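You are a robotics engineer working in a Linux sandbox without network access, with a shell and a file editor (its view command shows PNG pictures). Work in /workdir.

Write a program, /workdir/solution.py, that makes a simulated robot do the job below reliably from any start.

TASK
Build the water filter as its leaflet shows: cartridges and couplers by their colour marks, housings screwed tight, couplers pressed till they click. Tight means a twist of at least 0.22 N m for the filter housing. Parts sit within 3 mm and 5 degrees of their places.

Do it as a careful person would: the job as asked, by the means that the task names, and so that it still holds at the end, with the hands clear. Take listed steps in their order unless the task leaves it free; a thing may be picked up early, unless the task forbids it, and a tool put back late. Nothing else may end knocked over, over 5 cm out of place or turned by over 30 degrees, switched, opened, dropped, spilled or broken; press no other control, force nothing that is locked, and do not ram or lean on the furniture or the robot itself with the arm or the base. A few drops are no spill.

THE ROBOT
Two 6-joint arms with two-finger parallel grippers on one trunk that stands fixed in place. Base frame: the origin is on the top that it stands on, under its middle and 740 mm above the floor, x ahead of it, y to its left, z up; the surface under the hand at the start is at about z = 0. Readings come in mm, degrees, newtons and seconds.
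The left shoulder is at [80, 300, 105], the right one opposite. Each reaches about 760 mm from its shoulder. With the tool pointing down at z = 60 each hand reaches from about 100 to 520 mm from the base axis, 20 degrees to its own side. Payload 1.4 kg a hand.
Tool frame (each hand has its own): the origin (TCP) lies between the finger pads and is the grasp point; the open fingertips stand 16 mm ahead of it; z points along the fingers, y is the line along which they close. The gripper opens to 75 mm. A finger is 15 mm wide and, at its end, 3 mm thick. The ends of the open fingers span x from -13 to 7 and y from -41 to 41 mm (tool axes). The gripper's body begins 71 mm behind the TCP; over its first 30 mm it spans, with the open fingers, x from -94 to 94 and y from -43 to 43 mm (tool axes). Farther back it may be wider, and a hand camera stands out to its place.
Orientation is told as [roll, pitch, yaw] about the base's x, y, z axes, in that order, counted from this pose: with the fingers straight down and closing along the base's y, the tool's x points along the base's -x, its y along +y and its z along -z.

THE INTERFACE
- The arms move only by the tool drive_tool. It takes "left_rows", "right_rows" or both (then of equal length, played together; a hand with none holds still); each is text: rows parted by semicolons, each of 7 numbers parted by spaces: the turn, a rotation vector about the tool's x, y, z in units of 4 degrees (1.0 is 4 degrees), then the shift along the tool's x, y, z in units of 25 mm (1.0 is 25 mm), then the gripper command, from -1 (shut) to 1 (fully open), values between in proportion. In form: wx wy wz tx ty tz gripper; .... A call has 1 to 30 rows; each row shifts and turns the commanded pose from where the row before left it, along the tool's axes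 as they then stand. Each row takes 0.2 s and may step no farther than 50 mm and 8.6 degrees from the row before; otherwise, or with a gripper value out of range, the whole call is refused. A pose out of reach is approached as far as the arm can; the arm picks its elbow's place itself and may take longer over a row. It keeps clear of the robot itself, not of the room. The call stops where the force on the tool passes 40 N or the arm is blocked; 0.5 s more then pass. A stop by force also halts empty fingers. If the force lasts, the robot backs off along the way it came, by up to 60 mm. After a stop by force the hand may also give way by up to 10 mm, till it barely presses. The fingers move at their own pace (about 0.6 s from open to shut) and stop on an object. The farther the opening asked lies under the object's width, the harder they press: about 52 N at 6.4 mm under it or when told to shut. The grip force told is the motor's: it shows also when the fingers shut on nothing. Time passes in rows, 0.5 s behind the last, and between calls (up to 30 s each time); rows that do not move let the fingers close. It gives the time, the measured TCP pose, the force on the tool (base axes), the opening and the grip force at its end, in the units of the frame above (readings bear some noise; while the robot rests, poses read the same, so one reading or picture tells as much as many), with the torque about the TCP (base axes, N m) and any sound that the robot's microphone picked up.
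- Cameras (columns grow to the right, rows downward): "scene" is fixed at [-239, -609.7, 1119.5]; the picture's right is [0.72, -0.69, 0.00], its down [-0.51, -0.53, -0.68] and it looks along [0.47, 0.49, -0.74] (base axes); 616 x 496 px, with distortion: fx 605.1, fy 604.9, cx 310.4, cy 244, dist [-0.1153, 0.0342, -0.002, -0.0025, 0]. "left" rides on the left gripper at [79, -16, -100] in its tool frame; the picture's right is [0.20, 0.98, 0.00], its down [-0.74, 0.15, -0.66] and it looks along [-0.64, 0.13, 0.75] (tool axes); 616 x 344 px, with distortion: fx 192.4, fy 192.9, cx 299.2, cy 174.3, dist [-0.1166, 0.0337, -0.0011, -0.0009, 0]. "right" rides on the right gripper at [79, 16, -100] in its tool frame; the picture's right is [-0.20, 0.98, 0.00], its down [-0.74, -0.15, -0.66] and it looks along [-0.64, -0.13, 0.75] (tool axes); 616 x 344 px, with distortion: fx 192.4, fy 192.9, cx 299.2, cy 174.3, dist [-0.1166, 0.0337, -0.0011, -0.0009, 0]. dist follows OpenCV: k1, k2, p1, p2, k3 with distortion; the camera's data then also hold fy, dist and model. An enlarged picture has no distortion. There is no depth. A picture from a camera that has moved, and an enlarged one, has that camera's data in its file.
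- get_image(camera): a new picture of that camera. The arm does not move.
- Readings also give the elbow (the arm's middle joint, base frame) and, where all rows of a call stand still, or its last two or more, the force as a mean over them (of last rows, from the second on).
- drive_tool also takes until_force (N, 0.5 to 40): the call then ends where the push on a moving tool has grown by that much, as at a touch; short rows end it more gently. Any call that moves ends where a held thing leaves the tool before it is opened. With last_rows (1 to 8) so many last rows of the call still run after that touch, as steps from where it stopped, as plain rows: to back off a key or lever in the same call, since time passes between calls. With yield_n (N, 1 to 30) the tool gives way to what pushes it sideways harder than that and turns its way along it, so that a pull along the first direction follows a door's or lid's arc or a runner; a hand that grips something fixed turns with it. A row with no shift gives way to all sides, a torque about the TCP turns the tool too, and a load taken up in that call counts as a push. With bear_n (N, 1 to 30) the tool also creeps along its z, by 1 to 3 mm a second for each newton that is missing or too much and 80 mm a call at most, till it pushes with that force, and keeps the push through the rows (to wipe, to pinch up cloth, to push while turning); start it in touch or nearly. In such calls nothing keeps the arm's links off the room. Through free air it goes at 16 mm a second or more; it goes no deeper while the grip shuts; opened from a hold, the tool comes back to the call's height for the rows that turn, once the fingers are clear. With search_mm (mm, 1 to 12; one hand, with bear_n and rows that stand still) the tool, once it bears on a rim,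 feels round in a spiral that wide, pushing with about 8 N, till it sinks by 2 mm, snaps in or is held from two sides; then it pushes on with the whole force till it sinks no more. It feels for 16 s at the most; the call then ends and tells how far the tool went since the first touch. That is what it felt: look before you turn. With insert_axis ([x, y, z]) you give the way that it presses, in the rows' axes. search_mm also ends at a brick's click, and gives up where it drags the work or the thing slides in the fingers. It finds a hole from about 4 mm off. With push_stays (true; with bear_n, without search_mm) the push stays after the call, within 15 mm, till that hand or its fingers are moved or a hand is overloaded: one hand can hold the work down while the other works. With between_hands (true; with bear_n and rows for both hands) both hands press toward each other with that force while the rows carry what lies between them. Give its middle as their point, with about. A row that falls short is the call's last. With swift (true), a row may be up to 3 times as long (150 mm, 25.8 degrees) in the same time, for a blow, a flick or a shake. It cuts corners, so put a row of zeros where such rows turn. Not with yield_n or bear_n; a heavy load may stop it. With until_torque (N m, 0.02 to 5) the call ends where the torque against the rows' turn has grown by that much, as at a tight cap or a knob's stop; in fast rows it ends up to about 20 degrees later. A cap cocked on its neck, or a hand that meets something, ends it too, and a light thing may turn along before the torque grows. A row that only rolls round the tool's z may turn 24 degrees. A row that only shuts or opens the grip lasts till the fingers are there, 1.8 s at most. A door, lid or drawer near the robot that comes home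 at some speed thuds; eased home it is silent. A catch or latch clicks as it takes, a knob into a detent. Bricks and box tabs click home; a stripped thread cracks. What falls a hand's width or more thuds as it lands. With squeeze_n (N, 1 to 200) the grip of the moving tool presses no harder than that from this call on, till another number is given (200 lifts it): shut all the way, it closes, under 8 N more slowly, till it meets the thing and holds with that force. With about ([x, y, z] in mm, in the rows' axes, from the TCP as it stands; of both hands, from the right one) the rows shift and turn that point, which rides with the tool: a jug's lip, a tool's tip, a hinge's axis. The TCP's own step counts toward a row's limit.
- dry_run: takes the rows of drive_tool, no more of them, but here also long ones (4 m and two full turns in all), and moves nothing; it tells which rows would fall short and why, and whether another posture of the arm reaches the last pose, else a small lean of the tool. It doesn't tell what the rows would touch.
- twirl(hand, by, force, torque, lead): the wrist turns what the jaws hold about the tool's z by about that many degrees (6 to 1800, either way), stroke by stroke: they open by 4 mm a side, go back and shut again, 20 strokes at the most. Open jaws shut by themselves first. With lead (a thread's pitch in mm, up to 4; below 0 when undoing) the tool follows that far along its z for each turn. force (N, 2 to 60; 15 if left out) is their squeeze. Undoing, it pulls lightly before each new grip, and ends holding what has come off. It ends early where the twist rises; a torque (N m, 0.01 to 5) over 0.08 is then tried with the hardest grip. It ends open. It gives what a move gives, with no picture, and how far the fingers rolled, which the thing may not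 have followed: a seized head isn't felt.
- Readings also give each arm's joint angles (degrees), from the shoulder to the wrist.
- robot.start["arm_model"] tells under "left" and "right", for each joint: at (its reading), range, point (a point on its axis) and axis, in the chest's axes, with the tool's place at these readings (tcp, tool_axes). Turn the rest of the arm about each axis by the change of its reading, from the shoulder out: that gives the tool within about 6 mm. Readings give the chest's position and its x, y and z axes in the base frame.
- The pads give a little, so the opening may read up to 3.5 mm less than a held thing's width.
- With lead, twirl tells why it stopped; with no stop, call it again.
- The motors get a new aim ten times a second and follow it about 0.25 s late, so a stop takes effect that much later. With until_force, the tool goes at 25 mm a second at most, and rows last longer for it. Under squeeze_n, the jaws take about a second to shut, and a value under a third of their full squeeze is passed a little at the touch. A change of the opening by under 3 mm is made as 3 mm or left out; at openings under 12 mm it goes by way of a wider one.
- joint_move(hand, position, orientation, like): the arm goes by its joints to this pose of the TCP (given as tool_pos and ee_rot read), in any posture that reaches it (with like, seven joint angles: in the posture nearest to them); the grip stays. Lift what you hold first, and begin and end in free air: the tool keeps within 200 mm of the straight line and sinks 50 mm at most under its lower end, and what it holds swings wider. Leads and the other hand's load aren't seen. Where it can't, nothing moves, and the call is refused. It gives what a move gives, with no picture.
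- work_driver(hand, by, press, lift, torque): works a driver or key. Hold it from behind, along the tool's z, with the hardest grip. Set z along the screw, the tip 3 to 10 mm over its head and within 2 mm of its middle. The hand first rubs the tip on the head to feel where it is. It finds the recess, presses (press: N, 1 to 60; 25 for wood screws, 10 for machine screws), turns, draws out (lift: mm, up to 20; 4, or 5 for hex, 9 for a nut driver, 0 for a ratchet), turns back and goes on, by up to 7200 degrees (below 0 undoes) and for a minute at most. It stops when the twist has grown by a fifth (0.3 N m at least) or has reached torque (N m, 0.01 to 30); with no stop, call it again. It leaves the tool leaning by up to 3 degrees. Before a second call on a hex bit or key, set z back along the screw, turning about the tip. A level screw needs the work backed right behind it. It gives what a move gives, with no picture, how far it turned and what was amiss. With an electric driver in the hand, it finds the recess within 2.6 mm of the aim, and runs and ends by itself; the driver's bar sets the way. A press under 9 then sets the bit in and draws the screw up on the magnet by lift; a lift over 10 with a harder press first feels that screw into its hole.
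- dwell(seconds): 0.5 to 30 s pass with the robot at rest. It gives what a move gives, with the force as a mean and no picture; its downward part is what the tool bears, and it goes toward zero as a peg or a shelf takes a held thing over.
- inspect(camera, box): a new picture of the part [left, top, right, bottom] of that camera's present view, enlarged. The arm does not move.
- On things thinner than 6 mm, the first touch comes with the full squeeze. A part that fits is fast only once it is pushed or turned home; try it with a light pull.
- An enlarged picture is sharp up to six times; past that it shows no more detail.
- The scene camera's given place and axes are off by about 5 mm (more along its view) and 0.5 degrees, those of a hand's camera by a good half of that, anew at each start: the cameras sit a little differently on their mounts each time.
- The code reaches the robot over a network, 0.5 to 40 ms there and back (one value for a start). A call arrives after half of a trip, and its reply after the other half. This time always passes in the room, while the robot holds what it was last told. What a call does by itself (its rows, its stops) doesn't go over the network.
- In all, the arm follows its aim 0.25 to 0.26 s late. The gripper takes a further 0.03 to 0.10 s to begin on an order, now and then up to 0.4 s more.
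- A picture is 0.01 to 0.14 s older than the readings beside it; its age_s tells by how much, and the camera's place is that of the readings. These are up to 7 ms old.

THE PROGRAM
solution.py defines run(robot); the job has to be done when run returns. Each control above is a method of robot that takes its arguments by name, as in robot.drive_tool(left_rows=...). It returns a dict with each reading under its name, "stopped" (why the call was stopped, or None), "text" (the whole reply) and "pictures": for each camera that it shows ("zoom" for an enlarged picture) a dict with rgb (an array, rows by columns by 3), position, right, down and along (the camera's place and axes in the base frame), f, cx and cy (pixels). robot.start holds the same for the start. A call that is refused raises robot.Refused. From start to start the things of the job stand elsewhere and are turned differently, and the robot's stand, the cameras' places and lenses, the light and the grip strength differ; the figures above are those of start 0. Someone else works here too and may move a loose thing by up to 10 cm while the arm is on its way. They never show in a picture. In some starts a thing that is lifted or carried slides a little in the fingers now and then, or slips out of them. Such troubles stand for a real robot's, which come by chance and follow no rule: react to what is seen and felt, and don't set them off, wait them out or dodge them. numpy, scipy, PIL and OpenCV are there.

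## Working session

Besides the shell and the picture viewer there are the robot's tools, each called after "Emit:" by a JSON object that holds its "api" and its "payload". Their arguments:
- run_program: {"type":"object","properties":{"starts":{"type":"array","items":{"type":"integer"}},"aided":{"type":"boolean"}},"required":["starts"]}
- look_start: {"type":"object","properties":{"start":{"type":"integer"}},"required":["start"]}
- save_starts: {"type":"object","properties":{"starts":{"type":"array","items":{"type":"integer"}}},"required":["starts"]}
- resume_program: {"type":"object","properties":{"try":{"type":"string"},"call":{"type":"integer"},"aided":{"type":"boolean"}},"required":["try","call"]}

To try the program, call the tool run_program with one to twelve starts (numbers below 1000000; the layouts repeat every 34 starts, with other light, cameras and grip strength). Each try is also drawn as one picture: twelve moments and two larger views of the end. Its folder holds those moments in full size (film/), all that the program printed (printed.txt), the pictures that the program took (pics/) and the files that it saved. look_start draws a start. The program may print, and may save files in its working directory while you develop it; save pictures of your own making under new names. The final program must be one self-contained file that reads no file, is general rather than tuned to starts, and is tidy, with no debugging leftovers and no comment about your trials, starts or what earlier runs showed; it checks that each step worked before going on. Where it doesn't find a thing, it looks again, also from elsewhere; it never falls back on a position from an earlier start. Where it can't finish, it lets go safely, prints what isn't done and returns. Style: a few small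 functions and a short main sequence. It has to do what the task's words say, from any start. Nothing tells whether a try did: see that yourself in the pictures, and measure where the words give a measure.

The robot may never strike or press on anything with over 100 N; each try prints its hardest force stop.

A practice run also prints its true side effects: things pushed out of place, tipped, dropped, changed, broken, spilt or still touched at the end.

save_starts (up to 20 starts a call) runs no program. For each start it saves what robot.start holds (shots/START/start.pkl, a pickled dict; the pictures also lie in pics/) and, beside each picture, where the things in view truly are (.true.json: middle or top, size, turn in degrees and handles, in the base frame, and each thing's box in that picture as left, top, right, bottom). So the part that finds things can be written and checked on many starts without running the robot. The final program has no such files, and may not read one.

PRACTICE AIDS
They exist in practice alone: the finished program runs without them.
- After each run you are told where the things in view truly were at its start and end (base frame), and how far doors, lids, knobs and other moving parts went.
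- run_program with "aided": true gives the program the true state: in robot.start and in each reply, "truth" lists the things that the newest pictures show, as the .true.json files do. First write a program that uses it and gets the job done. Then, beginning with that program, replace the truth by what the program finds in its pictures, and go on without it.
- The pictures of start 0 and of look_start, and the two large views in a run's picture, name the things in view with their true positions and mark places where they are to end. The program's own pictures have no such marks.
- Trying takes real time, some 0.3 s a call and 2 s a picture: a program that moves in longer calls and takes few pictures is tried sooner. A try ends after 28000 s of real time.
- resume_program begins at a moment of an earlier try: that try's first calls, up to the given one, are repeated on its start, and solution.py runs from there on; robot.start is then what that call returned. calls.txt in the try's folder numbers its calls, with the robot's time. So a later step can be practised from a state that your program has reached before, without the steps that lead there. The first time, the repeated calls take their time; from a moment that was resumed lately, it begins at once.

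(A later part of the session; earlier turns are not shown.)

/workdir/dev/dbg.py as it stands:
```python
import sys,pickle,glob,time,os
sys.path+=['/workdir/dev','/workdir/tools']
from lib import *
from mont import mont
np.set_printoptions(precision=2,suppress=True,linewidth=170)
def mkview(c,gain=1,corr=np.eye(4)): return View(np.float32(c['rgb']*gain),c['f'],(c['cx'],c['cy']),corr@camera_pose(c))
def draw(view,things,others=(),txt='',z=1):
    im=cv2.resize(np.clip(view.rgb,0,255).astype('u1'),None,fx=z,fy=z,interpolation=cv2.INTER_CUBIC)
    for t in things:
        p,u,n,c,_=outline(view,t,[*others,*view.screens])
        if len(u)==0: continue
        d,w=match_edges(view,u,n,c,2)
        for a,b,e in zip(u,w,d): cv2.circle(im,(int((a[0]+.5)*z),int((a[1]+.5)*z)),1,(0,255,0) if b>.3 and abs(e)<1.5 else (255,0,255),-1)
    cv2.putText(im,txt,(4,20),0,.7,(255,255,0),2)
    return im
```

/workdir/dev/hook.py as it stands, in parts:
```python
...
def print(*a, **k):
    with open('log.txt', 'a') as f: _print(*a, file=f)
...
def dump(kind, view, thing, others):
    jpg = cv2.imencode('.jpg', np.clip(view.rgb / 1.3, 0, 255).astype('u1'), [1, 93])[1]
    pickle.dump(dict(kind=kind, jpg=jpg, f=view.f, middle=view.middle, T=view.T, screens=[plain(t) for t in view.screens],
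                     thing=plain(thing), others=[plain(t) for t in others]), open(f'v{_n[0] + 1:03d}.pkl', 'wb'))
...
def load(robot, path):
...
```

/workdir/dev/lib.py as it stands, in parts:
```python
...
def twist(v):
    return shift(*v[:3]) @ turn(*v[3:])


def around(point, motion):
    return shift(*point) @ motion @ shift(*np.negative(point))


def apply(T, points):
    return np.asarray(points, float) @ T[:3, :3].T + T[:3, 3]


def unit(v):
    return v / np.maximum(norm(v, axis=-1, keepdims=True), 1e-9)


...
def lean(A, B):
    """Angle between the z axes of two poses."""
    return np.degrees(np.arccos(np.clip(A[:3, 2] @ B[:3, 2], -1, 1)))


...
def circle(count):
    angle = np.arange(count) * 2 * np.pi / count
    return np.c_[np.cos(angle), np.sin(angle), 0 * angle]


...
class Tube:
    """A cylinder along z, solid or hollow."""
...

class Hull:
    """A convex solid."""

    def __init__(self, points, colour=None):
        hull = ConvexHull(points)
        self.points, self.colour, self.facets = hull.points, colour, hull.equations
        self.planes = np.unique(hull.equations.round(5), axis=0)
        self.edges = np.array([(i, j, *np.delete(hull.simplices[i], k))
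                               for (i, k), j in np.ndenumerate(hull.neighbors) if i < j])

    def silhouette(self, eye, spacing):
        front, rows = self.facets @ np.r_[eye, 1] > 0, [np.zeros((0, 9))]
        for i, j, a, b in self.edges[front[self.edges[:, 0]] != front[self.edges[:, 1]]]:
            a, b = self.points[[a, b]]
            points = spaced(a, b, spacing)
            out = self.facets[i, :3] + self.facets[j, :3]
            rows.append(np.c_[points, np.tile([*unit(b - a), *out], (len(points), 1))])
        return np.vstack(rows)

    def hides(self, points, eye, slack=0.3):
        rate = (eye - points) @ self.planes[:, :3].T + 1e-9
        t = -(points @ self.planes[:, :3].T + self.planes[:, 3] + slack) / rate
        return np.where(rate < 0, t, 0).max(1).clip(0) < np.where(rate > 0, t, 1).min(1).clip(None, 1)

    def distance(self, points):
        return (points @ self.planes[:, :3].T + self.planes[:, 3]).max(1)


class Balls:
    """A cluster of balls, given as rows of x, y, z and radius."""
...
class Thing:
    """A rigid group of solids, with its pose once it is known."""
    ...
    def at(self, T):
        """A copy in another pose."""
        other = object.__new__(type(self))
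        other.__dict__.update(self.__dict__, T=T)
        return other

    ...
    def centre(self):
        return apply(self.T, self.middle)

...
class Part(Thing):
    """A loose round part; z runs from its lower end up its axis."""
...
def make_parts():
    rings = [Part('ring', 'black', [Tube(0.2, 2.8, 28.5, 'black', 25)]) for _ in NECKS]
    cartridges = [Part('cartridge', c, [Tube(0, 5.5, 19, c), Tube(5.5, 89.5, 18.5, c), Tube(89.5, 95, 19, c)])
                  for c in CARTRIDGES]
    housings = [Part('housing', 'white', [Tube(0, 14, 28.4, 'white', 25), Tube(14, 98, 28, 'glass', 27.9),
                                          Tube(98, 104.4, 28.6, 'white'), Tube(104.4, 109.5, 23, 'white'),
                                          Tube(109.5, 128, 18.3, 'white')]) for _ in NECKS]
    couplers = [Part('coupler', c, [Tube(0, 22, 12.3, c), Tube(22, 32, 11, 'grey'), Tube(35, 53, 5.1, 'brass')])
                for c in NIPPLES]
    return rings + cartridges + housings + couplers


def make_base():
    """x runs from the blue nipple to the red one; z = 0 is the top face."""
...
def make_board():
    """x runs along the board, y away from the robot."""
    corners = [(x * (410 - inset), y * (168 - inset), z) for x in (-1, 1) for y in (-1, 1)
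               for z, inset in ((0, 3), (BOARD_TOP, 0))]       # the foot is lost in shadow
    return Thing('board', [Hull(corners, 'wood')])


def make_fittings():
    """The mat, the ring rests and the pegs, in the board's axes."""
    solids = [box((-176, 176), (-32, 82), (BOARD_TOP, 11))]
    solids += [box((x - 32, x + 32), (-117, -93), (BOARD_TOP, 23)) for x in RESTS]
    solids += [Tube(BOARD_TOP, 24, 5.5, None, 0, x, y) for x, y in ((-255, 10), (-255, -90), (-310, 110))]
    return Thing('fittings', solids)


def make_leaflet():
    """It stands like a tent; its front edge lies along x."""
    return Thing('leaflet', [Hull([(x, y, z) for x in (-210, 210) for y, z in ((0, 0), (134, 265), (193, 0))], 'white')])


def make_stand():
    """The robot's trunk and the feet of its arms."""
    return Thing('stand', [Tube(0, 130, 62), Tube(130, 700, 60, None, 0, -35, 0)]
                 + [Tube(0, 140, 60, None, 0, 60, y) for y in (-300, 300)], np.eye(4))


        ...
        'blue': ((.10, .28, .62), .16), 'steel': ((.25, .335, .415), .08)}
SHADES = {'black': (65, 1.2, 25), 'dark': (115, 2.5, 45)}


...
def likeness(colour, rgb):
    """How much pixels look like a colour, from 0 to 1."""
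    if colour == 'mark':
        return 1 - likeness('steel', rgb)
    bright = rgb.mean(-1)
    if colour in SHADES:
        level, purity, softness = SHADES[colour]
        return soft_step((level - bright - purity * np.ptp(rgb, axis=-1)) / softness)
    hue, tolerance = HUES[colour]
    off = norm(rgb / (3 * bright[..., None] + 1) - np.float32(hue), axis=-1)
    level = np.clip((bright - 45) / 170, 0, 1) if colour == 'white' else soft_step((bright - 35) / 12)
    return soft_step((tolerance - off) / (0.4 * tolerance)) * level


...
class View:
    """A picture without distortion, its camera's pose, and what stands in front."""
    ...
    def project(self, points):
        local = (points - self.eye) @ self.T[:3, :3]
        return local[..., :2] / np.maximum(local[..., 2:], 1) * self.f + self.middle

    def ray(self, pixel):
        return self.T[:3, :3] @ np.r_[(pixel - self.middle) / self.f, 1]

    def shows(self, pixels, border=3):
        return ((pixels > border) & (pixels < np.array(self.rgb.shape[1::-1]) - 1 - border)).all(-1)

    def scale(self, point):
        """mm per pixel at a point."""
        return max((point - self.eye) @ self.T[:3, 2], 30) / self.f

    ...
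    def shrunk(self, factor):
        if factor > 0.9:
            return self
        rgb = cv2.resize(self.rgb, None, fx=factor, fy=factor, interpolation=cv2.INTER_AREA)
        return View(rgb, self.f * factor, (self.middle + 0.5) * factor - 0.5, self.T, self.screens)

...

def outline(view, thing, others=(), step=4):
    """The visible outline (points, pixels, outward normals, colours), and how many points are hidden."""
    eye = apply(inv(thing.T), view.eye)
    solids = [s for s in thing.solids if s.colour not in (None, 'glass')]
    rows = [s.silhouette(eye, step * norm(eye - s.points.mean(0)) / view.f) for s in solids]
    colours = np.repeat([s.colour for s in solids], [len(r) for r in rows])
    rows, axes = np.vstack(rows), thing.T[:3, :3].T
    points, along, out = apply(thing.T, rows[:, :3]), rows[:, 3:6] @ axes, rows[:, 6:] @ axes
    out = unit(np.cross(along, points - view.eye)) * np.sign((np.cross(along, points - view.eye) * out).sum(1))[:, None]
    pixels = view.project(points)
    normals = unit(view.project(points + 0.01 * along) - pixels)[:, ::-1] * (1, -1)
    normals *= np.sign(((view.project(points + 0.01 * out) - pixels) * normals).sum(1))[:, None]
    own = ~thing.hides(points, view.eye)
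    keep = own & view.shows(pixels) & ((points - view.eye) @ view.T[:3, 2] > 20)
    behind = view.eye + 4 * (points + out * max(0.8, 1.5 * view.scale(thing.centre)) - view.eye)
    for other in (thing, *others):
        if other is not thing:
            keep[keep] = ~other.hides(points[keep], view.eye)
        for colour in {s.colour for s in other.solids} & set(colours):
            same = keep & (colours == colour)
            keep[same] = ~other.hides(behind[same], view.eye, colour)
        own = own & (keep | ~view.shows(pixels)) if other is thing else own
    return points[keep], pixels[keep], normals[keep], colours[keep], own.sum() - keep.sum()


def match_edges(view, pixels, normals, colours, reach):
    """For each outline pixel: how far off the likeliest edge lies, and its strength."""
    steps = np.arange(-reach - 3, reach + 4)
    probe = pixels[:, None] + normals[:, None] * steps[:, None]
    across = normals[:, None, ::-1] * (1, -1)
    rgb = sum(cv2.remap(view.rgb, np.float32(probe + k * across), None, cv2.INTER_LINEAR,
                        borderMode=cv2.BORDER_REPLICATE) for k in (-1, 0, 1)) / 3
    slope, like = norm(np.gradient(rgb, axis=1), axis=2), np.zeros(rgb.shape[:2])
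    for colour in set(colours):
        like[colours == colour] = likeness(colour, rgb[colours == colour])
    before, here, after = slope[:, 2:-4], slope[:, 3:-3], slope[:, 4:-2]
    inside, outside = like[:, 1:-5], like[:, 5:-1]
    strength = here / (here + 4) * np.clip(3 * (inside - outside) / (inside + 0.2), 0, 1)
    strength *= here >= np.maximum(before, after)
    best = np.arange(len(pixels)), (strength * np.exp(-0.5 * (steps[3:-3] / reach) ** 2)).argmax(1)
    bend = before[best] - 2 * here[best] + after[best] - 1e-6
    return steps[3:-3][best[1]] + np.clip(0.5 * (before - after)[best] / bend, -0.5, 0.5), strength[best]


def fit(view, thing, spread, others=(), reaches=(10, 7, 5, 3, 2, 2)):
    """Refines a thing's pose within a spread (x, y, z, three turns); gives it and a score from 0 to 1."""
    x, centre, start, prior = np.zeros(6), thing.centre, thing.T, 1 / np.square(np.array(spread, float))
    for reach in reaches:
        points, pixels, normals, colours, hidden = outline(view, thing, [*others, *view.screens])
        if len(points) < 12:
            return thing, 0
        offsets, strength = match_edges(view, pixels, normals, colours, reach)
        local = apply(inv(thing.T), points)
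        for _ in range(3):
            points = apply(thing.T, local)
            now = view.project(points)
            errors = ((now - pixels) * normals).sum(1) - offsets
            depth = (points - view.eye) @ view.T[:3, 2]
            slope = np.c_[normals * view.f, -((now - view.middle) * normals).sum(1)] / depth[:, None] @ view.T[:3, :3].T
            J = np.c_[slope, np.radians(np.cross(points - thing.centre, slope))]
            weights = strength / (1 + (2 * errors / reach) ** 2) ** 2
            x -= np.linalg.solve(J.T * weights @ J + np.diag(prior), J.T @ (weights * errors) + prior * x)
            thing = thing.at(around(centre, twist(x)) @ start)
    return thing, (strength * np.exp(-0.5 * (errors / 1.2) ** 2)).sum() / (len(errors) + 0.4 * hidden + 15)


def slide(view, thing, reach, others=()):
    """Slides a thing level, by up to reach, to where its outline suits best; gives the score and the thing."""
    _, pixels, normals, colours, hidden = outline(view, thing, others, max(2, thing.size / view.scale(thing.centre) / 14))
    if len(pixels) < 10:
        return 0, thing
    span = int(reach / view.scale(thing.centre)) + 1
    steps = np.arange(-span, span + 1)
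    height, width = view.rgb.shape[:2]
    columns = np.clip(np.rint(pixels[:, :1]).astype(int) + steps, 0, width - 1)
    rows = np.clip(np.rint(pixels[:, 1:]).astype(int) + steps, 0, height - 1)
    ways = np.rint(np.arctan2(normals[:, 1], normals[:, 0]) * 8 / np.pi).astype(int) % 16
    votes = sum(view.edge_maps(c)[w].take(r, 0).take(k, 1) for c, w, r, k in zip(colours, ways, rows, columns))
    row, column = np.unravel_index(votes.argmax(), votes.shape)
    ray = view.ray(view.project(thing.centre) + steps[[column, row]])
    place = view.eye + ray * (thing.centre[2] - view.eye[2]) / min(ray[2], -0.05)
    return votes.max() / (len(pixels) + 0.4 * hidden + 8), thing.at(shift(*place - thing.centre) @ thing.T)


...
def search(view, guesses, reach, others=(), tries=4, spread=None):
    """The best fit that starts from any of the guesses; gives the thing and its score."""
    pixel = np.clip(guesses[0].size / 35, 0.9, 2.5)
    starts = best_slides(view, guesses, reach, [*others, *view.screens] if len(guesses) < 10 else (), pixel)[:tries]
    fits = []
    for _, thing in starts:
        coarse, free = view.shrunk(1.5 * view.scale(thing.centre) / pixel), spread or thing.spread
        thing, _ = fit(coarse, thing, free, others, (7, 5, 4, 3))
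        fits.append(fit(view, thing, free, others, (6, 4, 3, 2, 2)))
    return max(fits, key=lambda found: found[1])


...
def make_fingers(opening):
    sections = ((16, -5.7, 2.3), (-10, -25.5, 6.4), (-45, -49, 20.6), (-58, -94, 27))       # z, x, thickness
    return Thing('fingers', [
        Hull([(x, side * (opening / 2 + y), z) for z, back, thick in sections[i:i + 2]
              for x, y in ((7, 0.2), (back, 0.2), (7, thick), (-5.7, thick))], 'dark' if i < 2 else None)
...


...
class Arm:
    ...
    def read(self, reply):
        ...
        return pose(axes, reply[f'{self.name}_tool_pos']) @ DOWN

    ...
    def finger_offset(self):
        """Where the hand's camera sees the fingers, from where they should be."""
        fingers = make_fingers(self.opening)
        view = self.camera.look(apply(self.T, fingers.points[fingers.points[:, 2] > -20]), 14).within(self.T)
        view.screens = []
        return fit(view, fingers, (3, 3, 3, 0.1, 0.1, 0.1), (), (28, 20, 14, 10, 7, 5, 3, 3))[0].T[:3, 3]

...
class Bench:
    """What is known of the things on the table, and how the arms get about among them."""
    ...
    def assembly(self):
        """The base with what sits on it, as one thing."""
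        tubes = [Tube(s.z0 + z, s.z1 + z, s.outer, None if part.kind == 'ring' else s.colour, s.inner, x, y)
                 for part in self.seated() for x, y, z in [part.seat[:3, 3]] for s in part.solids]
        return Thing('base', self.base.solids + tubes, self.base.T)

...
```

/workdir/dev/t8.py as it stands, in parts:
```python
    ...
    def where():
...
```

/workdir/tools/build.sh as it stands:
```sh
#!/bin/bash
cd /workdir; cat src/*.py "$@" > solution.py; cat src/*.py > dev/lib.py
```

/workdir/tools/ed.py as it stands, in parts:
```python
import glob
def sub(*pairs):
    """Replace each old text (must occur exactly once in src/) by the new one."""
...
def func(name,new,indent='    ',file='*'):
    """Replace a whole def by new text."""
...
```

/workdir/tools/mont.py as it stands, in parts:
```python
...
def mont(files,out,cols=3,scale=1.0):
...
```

```bash
cd /workdir && mkdir -p old && mv dev/[abcefkt][0-9].py dev/*.pkl dev/dbg.py old/ && cp dev/lib.py dev/lib0.py && cat > dev/undump.py <<'E'
import sys,pickle,glob,re,importlib,os; sys.path+=['/workdir/dev','/workdir/tools']
import numpy as np, cv2
from mont import mont
np.set_printoptions(precision=2,suppress=True,linewidth=170)
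L=importlib.import_module(os.environ.get('LIB','lib')); globals().update({k:v for k,v in vars(L).items() if not k.startswith('__')})
KINDS={t.name:t for t in (make_base(),make_board(),make_fittings(),make_leaflet(),make_stand(),*make_parts())}
def thing(p):
    n,e,T=p
    if n=='base' and e:
        class B: base=KINDS['base'].at(T); seated=staticmethod(lambda:[seat(KINDS[k],s) for k,s in e])
        return Bench.assembly(B)
    return (Thing('arm',[Balls(e)]) if n=='balls' else make_fingers(e) if n=='fingers' else KINDS[n]).at(T)
def seat(p,s): p=p.at(None); p.seat=s; return p
def path(key):
    r,n=key.split(':'); return f'/workdir/runs/{r.replace("_","_start")}/v{int(n):03d}.pkl'
def undump(f):
    d=pickle.load(open(path(f) if ':' in f else f,'rb'))
    return View(np.float32(cv2.imdecode(d['jpg'],1))*1.3,d['f'],d['middle'],d['T'],[thing(p) for p in d['screens']]),thing(d['thing']),[thing(p) for p in d['others']],d['kind']
def index(pattern):
    """key, kind, name, hand?, old score, guesses"""
    out=[]
    for d in sorted(glob.glob(f'/workdir/runs/{pattern}')):
        lines={int(m[1]):m[2] for m in re.finditer(r'^  f(\d+) (.*)',open(d+'/log.txt').read(),re.M)}
        for f in sorted(glob.glob(d+'/v*.pkl')):
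            n=int(f.split('/v')[-1][:-4]); x=pickle.load(open(f,'rb')); l=lines.get(n,''); s=re.search(r' s(\d\.\d+)',l); g=re.search(r' n(\d+) ',l)
            out.append((d.split('/')[-1].replace('_start','_')+f':{n}',x['kind'],x['thing'][0],any(p[0]=='fingers' for p in x['screens']),float(s[1]) if s else 0,int(g[1]) if g else 1))
    return out
def pic(view,things,others=(),txt=''):
    im=np.ascontiguousarray(np.clip(view.rgb,0,255).astype('u1'))
    for t in things:
        p,u,n,c,_=outline(view,t,[*others,*view.screens])
        if len(u)==0: continue
        d,w=match_edges(view,u,n,c,2)
        for a,b,e in zip(u,w,d): cv2.circle(im,(int(a[0]+.5),int(a[1]+.5)),1,(0,255,0) if b>.25 and abs(e)<1.5 else (255,0,255),-1)
    cv2.putText(im,txt,(4,20),0,.6,(255,255,0),2); return im
def show(ims,cols=3,scale=.9): mont(ims,'/workdir/pics/a.jpg',cols,scale)
E
python - <<'E'
import sys; sys.path+=['/workdir/dev']
from undump import *
I=index('043_*'); pickle.dump(I,open('/workdir/dev/i43.pkl','wb'))
import collections
G=collections.defaultdict(list)
for k,kind,name,hand,s,g in I:
    if g==1: G[hand,kind,name].append(s)
for k in sorted(G): print(k,len(G[k]),np.percentile(G[k],[0,10,50,90]).round(2))
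E
```

```text
(False, 'search', 'base') 47 [0.56 0.58 0.72 0.76]
(False, 'search', 'black cartridge') 38 [0.19 0.39 0.78 0.81]
(False, 'search', 'black ring') 196 [0.   0.04 0.1  0.81]
(False, 'search', 'blue coupler') 60 [0.28 0.45 0.56 0.68]
(False, 'search', 'leaflet') 6 [0.26 0.34 0.44 0.48]
(False, 'search', 'orange cartridge') 47 [0.21 0.66 0.74 0.77]
(False, 'search', 'red coupler') 68 [0.26 0.57 0.62 0.65]
(False, 'search', 'white cartridge') 37 [0.27 0.47 0.75 0.8 ]
(False, 'search', 'white housing') 201 [0.   0.36 0.68 0.74]
(True, 'base', 'base') 132 [0.   0.31 0.48 0.58]
(True, 'held', 'black cartridge') 19 [0.41 0.43 0.53 0.59]
(True, 'held', 'black ring') 64 [0.28 0.54 0.63 0.72]
(True, 'held', 'orange cartridge') 18 [0.37 0.41 0.5  0.57]
(True, 'held', 'white cartridge') 16 [0.37 0.43 0.54 0.57]
(True, 'held', 'white housing') 37 [0.   0.29 0.43 0.57]
(True, 'search', 'base') 60 [0.47 0.56 0.65 0.72]
(True, 'search', 'black cartridge') 12 [0.57 0.58 0.8  0.82]
(True, 'search', 'black ring') 178 [0.   0.28 0.41 0.77]
(True, 'search', 'blue coupler') 1 [0.38 0.38 0.38 0.38]
(True, 'search', 'orange cartridge') 12 [0.61 0.64 0.7  0.75]
(True, 'search', 'white cartridge') 12 [0.5  0.55 0.75 0.78]
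(True, 'search', 'white housing') 41 [0.   0.   0.49 0.7 ]
```

```bash
cd /workdir && python - <<'E'
import sys; sys.path+=['/workdir/dev']
from undump import *
ims=[]
for k in ('043_5:207','043_5:208','043_0:218','043_0:212','043_0:250','043_2:252'):
    v,t,o,kind=undump(k); c=v.project(t.centre).astype(int); h,w=v.rgb.shape[:2]
    x=np.clip(c[0]-110,0,w-220); y=np.clip(c[1]-150,0,max(h-300,0))
    ims.append(cv2.resize(np.clip(v.rgb[y:y+300,x:x+220],0,255).astype('u1'),None,fx=2,fy=2,interpolation=cv2.INTER_CUBIC))
show(ims,3,1)
E
```

```text
(no output)
```

View /workdir/pics/a.jpg

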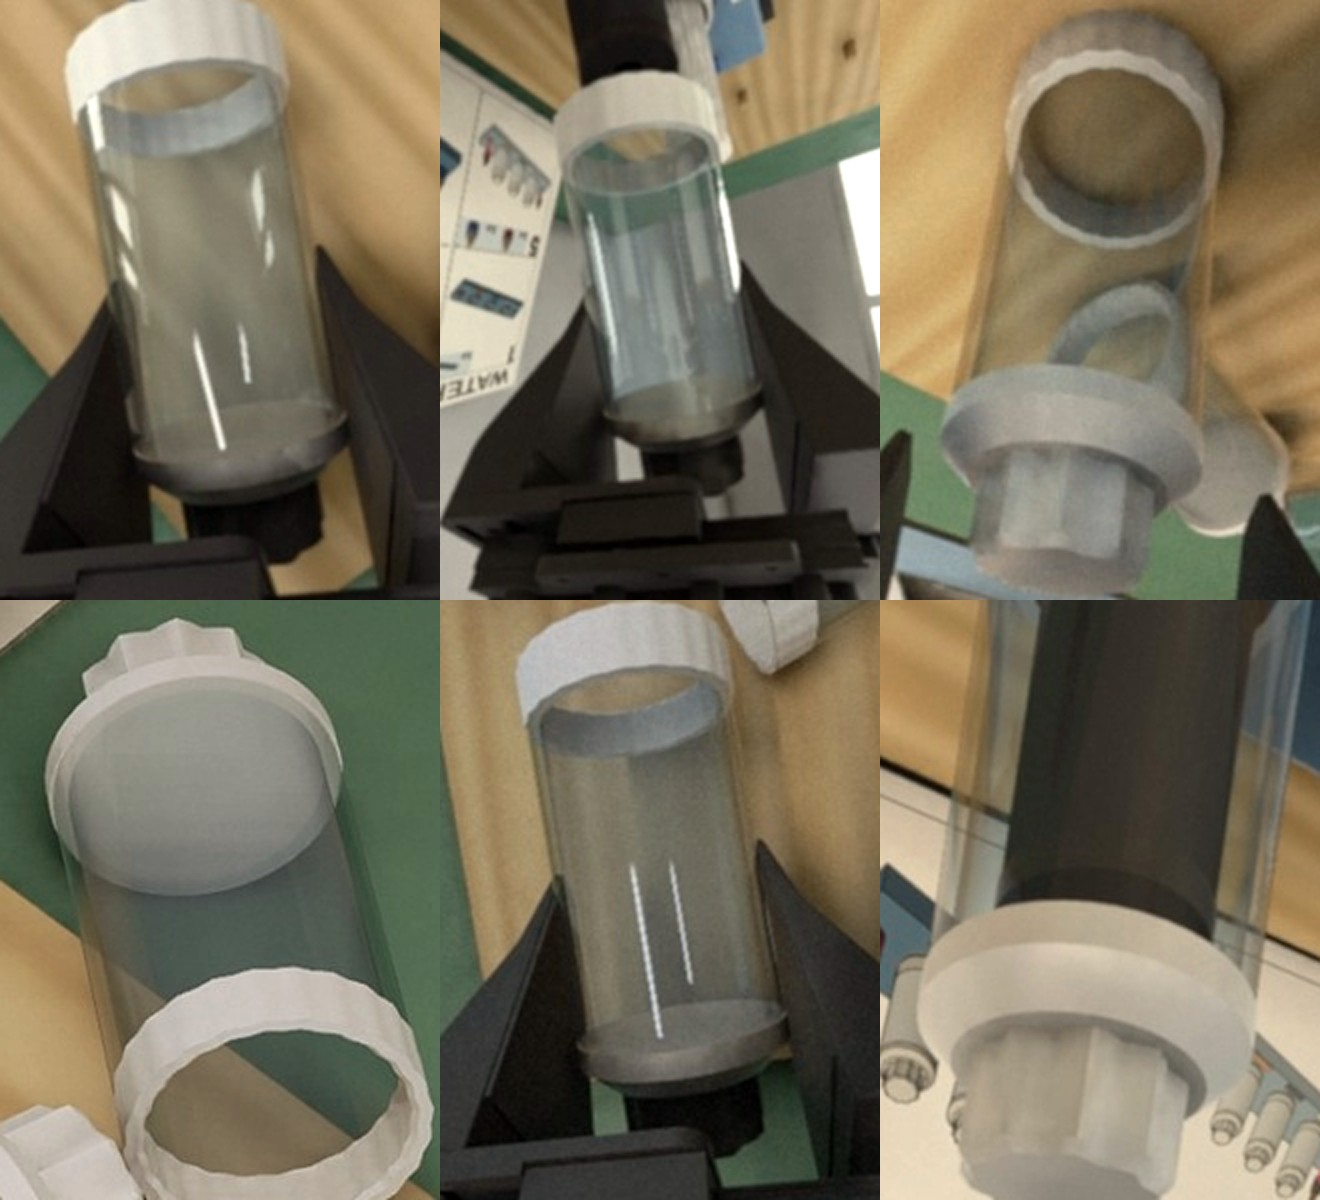

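```bash
cd /workdir && python - <<'E'
import sys; sys.path+=['/workdir/tools']
from ed import *
sub('''class Hull:
    """A convex solid."""
''','''class Glass(Tube):
    """A clear cylinder; only its sides show."""

    def silhouette(self, eye, spacing):
        rows = super().silhouette(eye, spacing)
        return rows[rows[:, 5] > 0.9]

    def hides(self, points, eye):
        return np.zeros(len(points), bool)


class Hull:
    """A convex solid."""
''',
"Tube(14, 98, 28, 'glass', 27.9)","Glass(14, 98, 27.2, 'any')",
'''    if colour == 'mark':
        return 1 - likeness('steel', rgb)
''','''    if colour == 'any':
        return np.zeros(rgb.shape[:-1], np.float32)
    if colour == 'mark':
        return 1 - likeness('steel', rgb)
''',
'''        tubes = [Tube(s.z0''','''        tubes = [type(s)(s.z0''',
"SHADES = {'black': (65, 1.2, 25), 'dark': (115, 2.5, 45)}","""SHADES = {'black': (65, 1.2, 25), 'dark': (115, 2.5, 45)}
PLAIN = collections.defaultdict(lambda: 0.3, any=0.6, white=0.6)       # what an edge counts without the colour to it""")
func('outline','''
def outline(view, thing, others=(), step=4):
    """The visible outline (points, pixels, outward normals, colours), and how many points are hidden."""
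    eye = apply(inv(thing.T), view.eye)
    solids = [s for s in thing.solids if s.colour]
    rows = [s.silhouette(eye, step * norm(eye - s.points.mean(0)) / view.f) for s in solids]
    colours = np.repeat([s.colour for s in solids], [len(r) for r in rows])
    rows, axes = np.vstack(rows), thing.T[:3, :3].T
    points, along, out = apply(thing.T, rows[:, :3]), rows[:, 3:6] @ axes, rows[:, 6:] @ axes
    out = unit(np.cross(along, points - view.eye)) * np.sign((np.cross(along, points - view.eye) * out).sum(1))[:, None]
    pixels = view.project(points)
    normals = unit(view.project(points + 0.01 * along) - pixels)[:, ::-1] * (1, -1)
    normals *= np.sign(((view.project(points + 0.01 * out) - pixels) * normals).sum(1))[:, None]
    own = ~thing.hides(points, view.eye)
    behind = view.eye + 4 * (points + out * max(0.8, 1.5 * view.scale(thing.centre)) - view.eye)
    for colour in set(colours):
        same = own & (colours == colour)
        own[same] = ~thing.hides(behind[same], view.eye, colour)
    keep = own & view.shows(pixels) & ((points - view.eye) @ view.T[:3, 2] > 20)
    for other in others:
        if other.name != 'board':
            keep[keep] = ~other.hides(points[keep], view.eye)
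    return points[keep], pixels[keep], normals[keep], colours[keep], own.sum() - keep.sum()

''',indent='')
func('match_edges','''
def match_edges(view, pixels, normals, colours, reach):
    """For each outline pixel: how far off the likeliest edge lies, and its strength."""
    steps = np.arange(-reach - 3, reach + 4)
    probe = pixels[:, None] + normals[:, None] * steps[:, None]
    across = normals[:, None, ::-1] * (1, -1)
    strips = np.array([cv2.remap(view.rgb, np.float32(probe + k * across), None, cv2.INTER_LINEAR,
                                 borderMode=cv2.BORDER_REPLICATE) for k in (-2, -1, 0, 1, 2)])
    rgb = strips.mean(0)
    slope, like = norm(np.gradient(rgb, axis=1), axis=2), np.zeros(rgb.shape[:2])
    askew = norm(strips[3:].mean(0) - strips[:2].mean(0), axis=2)[:, 3:-3] / 3
    for colour in set(colours):
        like[colours == colour] = likeness(colour, rgb[colours == colour])
    before, here, after = slope[:, 2:-4], slope[:, 3:-3], slope[:, 4:-2]
    inside, outside = like[:, 1:-5], like[:, 5:-1]
    suits = np.clip(3 * (inside - outside) / (inside + 0.2), [[PLAIN[colour]] for colour in colours], 1)
    strength = suits * here ** 2 / (here ** 2 + (3 * askew) ** 2 + 9) * (here >= np.maximum(before, after))
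    best = np.arange(len(pixels)), (strength * np.exp(-0.5 * (steps[3:-3] / reach) ** 2)).argmax(1)
    bend = before[best] - 2 * here[best] + after[best] - 1e-6
    return steps[3:-3][best[1]] + np.clip(0.5 * (before - after)[best] / bend, -0.5, 0.5), strength[best]

''',indent='')
E
tools/build.sh dev/hook.py
cat > dev/ev.py <<'E'
# true vs false scores of part searches; python ev.py tag [name filter]
from undump import *
import time,collections
I=pickle.load(open('/workdir/dev/i43.pkl','rb')); rng=np.random.default_rng(0); R={}; t0=time.time()
G=collections.defaultdict(list)
for k,kind,name,hand,s,g in I:
    if g==1 and kind=='search' and name not in('base','leaflet','board') and (s>.42 or hand and 'ring' not in name) and (len(sys.argv)<3 or sys.argv[2] in name): G[hand,name].append(k)
for (hand,name),ks in sorted(G.items()):
    out=[]
    for k in ks[::max(1,len(ks)//(40 if hand and 'hous' in name else 10))]:
        v,t,o,_=undump(k); f,s=search(v,[t],10 if hand else 15,o)
        a=np.radians(int(k.split(':')[1])*77); d=np.array([np.cos(a),np.sin(a),0])*(28 if 'coupler' in name else 40)
        g=t.at(around(t.centre,twist((*d,0,0,50)))@t.T); f2,s2=search(v,[g],10,o)
        if norm(f2.centre-f.centre)<12 or 'cartr' in name and lean(f.T,f2.T)<10 and norm(f2.centre-f.centre)<20: s2=0
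        R[k]=(f.T,s,s2); out.append((s,s2))
    out=np.array(out); print(hand,name,len(out),'true',np.percentile(out[:,0],[0,10,50,90]),'false',np.percentile(out[:,1],[50,90,100]))
pickle.dump(R,open(f'/tmp/{sys.argv[1]}.pkl','wb')); print(time.time()-t0)
E
cd dev; (LIB=lib0 python ev.py old > /tmp/old.txt &) ; python ev.py new; sleep 3; cat /tmp/old.txt
```

```text
False black cartridge 11 true [0.39 0.73 0.83 0.85] false [0.05 0.27 0.28]
False black ring 11 true [0.74 0.75 0.83 0.84] false [0.06 0.08 0.09]
False blue coupler 12 true [0.42 0.42 0.48 0.6 ] false [0.04 0.07 0.09]
False orange cartridge 12 true [0.41 0.72 0.77 0.79] false [0.04 0.07 0.1 ]
False red coupler 11 true [0.48 0.5  0.53 0.58] false [0.05 0.07 0.09]
False white cartridge 12 true [0.42 0.42 0.8  0.81] false [0.1  0.14 0.15]
False white housing 11 true [0.47 0.52 0.55 0.58] false [0.09 0.1  0.1 ]
True black cartridge 12 true [0.57 0.57 0.81 0.83] false [0.08 0.28 0.3 ]
True black ring 11 true [0.48 0.52 0.74 0.81] false [0.06 0.09 0.1 ]
True blue coupler 1 true [0.35 0.35 0.35 0.35] false [0.05 0.05 0.05]
True orange cartridge 12 true [0.54 0.56 0.66 0.76] false [0.09 0.22 0.28]
True white cartridge 12 true [0.48 0.6  0.75 0.81] false [0.14 0.35 0.4 ]
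True white housing 41 true [0.11 0.3  0.41 0.53] false [0.09 0.12 0.14]
22.74681282043457
False black cartridge 11 true [0.45 0.74 0.81 0.81] false [0.01 0.3  0.3 ]
False black ring 11 true [0.72 0.73 0.8  0.82] false [0.07 0.09 0.09]
False blue coupler 12 true [0.4  0.41 0.55 0.67] false [0.05 0.08 0.08]
False orange cartridge 12 true [0.47 0.63 0.7  0.74] false [0.03 0.07 0.14]
False red coupler 11 true [0.57 0.57 0.61 0.64] false [0.07 0.08 0.11]
False white cartridge 12 true [0.48 0.48 0.78 0.81] false [0.04 0.05 0.08]
False white housing 11 true [0.56 0.62 0.69 0.77] false [0.08 0.14 0.14]
True black cartridge 12 true [0.57 0.59 0.79 0.81] false [0.08 0.24 0.27]
True black ring 11 true [0.47 0.52 0.71 0.81] false [0.08 0.09 0.12]
True blue coupler 1 true [0.35 0.35 0.35 0.35] false [0.04 0.04 0.04]
True orange cartridge 12 true [0.57 0.61 0.66 0.72] false [0.08 0.22 0.22]
True white cartridge 12 true [0.49 0.54 0.73 0.78] false [0.06 0.21 0.29]
True white housing 41 true [0.   0.   0.45 0.69] false [0.08 0.14 0.2 ]
22.940935611724854
```

```bash
cd /workdir/dev && python - <<'E'
from undump import *
R=pickle.load(open('/tmp/new.pkl','rb')); I={i[0]:i for i in pickle.load(open('i43.pkl','rb'))}
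ks=sorted([k for k in R if I[k][3] and 'hous' in I[k][2]],key=lambda k:R[k][1])
print([(k,round(R[k][1],2)) for k in ks[:16]])
ims=[]
for k in [ks[i] for i in (0,1,2,3,5,8,12)]+['043_0:212','043_0:214']:
    v,t,o,_=undump(k); f,s=search(v,[t],10,o); ims.append(pic(v,[f],o,f'{k} {s:.2f}'))
show(ims)
E
```

```text
[('043_0:228', np.float64(0.11)), ('043_5:255', np.float64(0.19)), ('043_0:282', np.float64(0.27)), ('043_0:309', np.float64(0.28)), ('043_2:264', np.float64(0.3)), ('043_2:252', np.float64(0.3)), ('043_2:260', np.float64(0.3)), ('043_2:268', np.float64(0.3)), ('043_5:244', np.float64(0.31)), ('043_2:256', np.float64(0.31)), ('043_2:239', np.float64(0.32)), ('043_1:363', np.float64(0.35)), ('043_1:348', np.float64(0.37)), ('043_0:265', np.float64(0.39)), ('043_5:205', np.float64(0.4)), ('043_0:264', np.float64(0.4))]
```

View /workdir/pics/a.jpg

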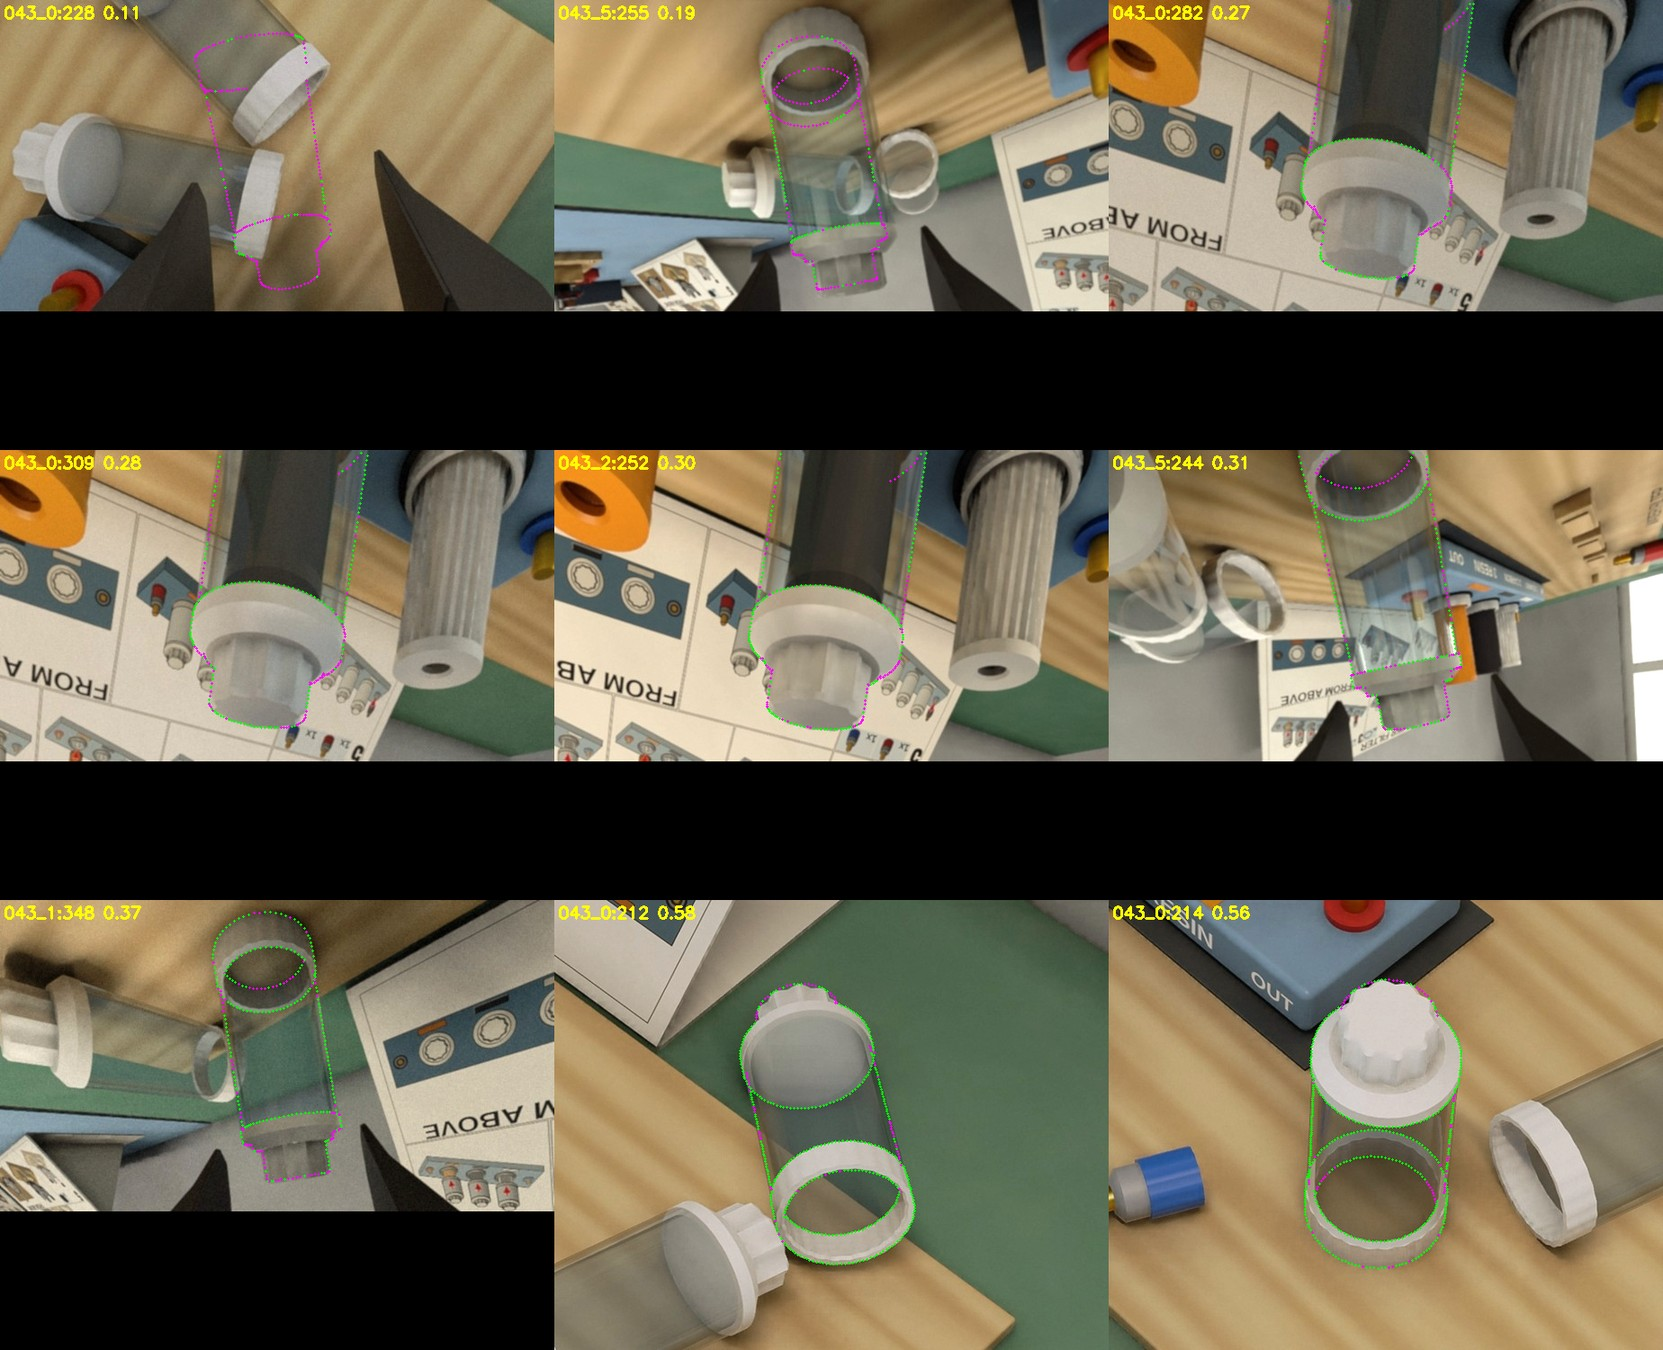

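```bash
cd /workdir && python - <<'E'
import sys; sys.path+=['/workdir/tools']
from ed import *
sub('''    place = view.eye + ray * (thing.centre[2] - view.eye[2]) / min(ray[2], -0.05)
''','''    stiff = ray * (1, 1, (reach / 10) ** 2)         # the longer the slide, the more level
    place = view.eye + ray * (stiff @ (thing.centre - view.eye)) / (stiff @ ray)
''',
"Slides a thing level, by up to reach,","Slides a thing by up to reach",
'''    return thing, (strength * np.exp(-0.5 * (errors / 1.2) ** 2)).sum() / (len(errors) + 0.4 * hidden + 15)
''','''    return thing, (strength * np.exp(-0.5 * (errors / 1.2) ** 2)).sum() / (full_marks(colours, hidden) + 15)
''',
"    return votes.max() / (len(pixels) + 0.4 * hidden + 8), ","    return votes.max() / (full_marks(colours, hidden) + 8), ",
'''def fit(view, thing, spread''','''def full_marks(colours, hidden):
    return np.where(colours == 'any', 0.3, 1).sum() + 0.4 * hidden


def fit(view, thing, spread''')
E
tools/build.sh dev/hook.py; cd dev; python - <<'E'
from undump import *
R=pickle.load(open('/tmp/new.pkl','rb')); I={i[0]:i for i in pickle.load(open('i43.pkl','rb'))}
ks=sorted([k for k in R if 'coupler' in I[k][2]],key=lambda k:R[k][1])
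ims=[]
for k in ks[::3]:
    v,t,o,_=undump(k); f,s=search(v,[t],10,o); im=pic(v,[f],o); c=v.project(f.centre).astype(int); x,y=np.maximum(c-110,0)
    im=cv2.resize(im[y:y+220,x:x+220],(400,400),interpolation=cv2.INTER_CUBIC); cv2.putText(im,f'{k} {s:.2f}',(4,20),0,.6,(255,255,0),2); ims.append(im)
show(ims,4,1)
E
```

```text
(no output)
```

View /workdir/pics/a.jpg

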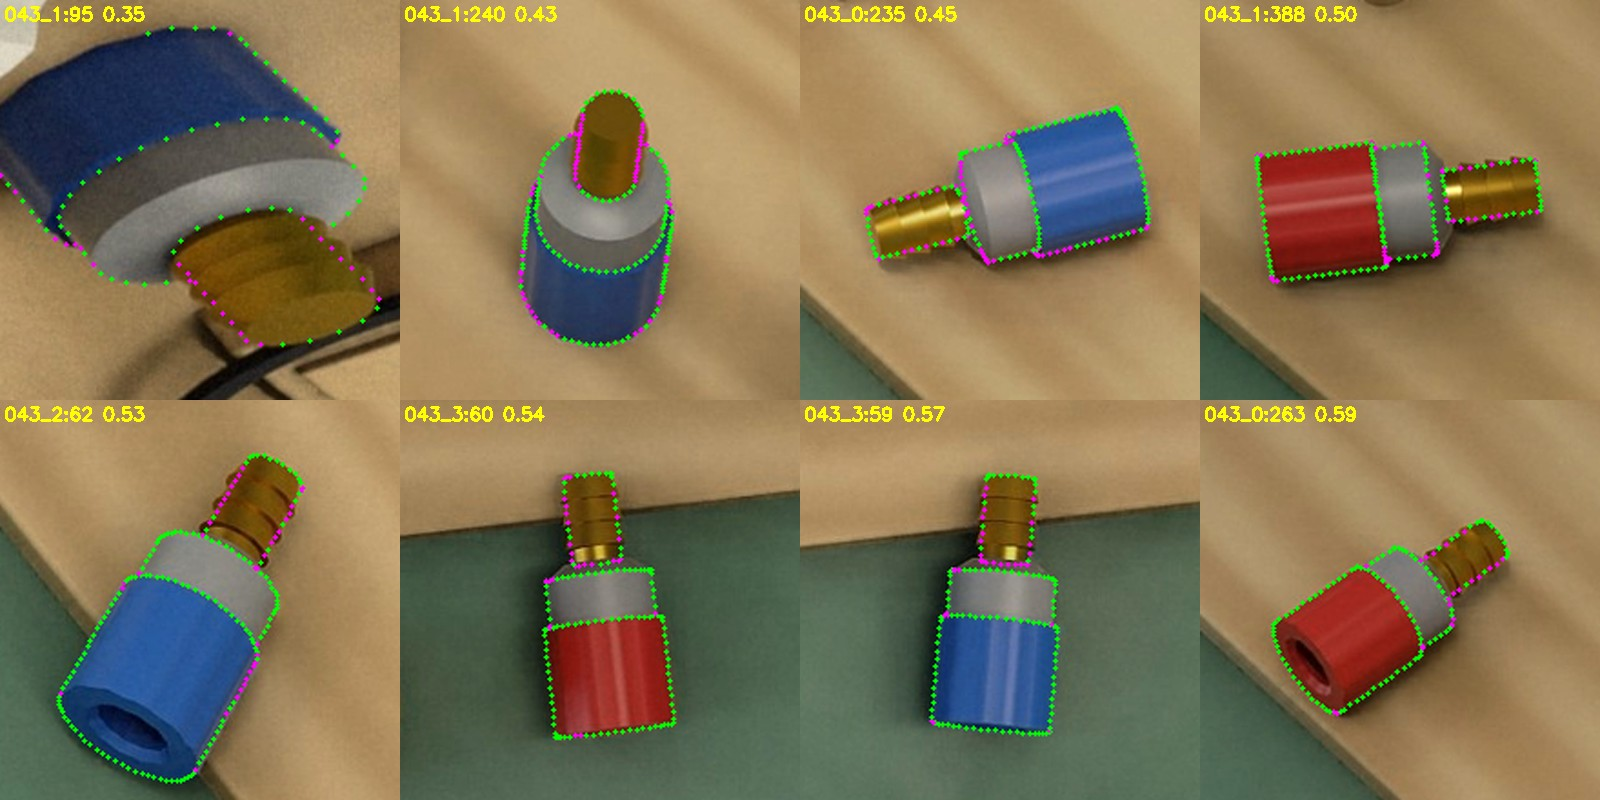

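```bash
cd /workdir && python - <<'E'
import sys; sys.path+=['/workdir/tools']
from ed import *
sub('''    x, centre, start, prior = np.zeros(6), thing.centre, thing.T, 1 / np.square(np.array(spread, float))
''','''    x, centre, start, prior = np.zeros(6), thing.centre, thing.T, 1 / np.square(np.array(spread, float))
    view = view.shrunk(view.scale(centre) / pixel)
''',
"def fit(view, thing, spread, others=(), reaches=(10, 7, 5, 3, 2, 2)):","def fit(view, thing, spread, others=(), reaches=(6, 4, 3, 2, 2), pixel=0.45):",
'''    """Refines a thing's pose within a spread (x, y, z, three turns); gives it and a score from 0 to 1."""''',
'''    """Refines a thing's pose within a spread (x, y, z, three turns); gives it and a score from 0 to 1.

    The edges are looked for within so many pixels, each of at least so many mm."""''',
'''        coarse, free = view.shrunk(1.5 * view.scale(thing.centre) / pixel), spread or thing.spread
        thing, _ = fit(coarse, thing, free, others, (7, 5, 4, 3))
        fits.append(fit(view, thing, free, others, (6, 4, 3, 2, 2)))
''','''        free = spread or thing.spread
        fits.append(fit(view, fit(view, thing, free, others, (7, 5, 4, 3), pixel / 1.5)[0], free, others))
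''',
"(28, 20, 14, 10, 7, 5, 3, 3))[0]","(28, 20, 14, 10, 7, 5, 3, 3), 0.1)[0]")
E
tools/build.sh dev/hook.py; cd dev; cat > dims.py <<'E'
from undump import *
R=pickle.load(open('/tmp/new.pkl','rb')); I={i[0]:i for i in pickle.load(open('i43.pkl','rb'))}
kind=sys.argv[1]
ks=[k for k in R if kind in I[k][2] and R[k][1]>.28]
if kind=='housing':
    ks=ks[::3]; p=np.array([14,28.4,25,27.2,98,104.4,28.6,109.5,23,128,18.3])
    mk=lambda p,c:[Tube(0,p[0],p[1],'white',p[2]),Glass(14,98,p[3],'any'),Tube(p[4],p[5],p[6],'white'),Tube(p[5],p[7],p[8],'white'),Tube(p[7],p[9],p[10],'white')]
else:
    ks=ks[::2]; p=np.array([22,12.3,32,11,35,53,5.3])
    mk=lambda p,c:[Tube(0,p[0],p[1],c),Tube(p[0],p[2],p[3],'grey'),Tube(p[4],p[5],p[6],'brass')]
D=[]
for k in ks:
    v,t,o,_=undump(k); t=t.at(R[k][0]); v=v.shrunk(v.scale(t.centre)/.45); D.append((v,t,o))
def sc(p): return np.array([fit(v,Part(kind,t.colour,mk(p,t.colour)).at(t.T),(5,5,5,2,2,2),o,(3,2))[1] for v,t,o in D])
best=sc(p); print(len(D),best.mean(),best.min())
for step in (.8,.4,.4,.2):
    for i in range(len(p)):
        if kind=='housing' and i==1 or kind!='housing' and i==1: continue
        for s in (step,-step):
            q=p.copy(); q[i]+=s; c=sc(q)
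            if c.mean()>best.mean(): p,best=q,c; break
    print(p,best.mean().round(3),best.min().round(2),flush=True)
E
(python dims.py coupler > /tmp/c.txt &); python dims.py housing; cat /tmp/c.txt
```

```text
17 0.5704282877192404 0.35125958532223556
[ 14.   28.4  25.   28.   98.  104.4  28.6 109.5  23.  128.   18.3] 0.613 0.4
[ 14.   28.4  25.   28.   98.  104.   28.6 109.5  22.6 128.   18.7] 0.617 0.41
[ 14.   28.4  25.   28.   98.  104.   28.6 109.9  22.2 127.6  18.7] 0.62 0.4
[ 13.8  28.4  24.8  28.   98.  104.   28.6 109.9  22.2 127.6  18.7] 0.623 0.4
12 0.5330361398769082 0.45495521526654215
[22.  12.3 32.  11.  35.  53.   5.3] 0.533 0.45
[22.  12.3 32.  11.  35.4 52.6  5.3] 0.535 0.45
[22.  12.3 32.  11.  35.4 52.6  5.3] 0.535 0.45
[22.  12.3 32.  11.  35.4 52.8  5.3] 0.537 0.46
```

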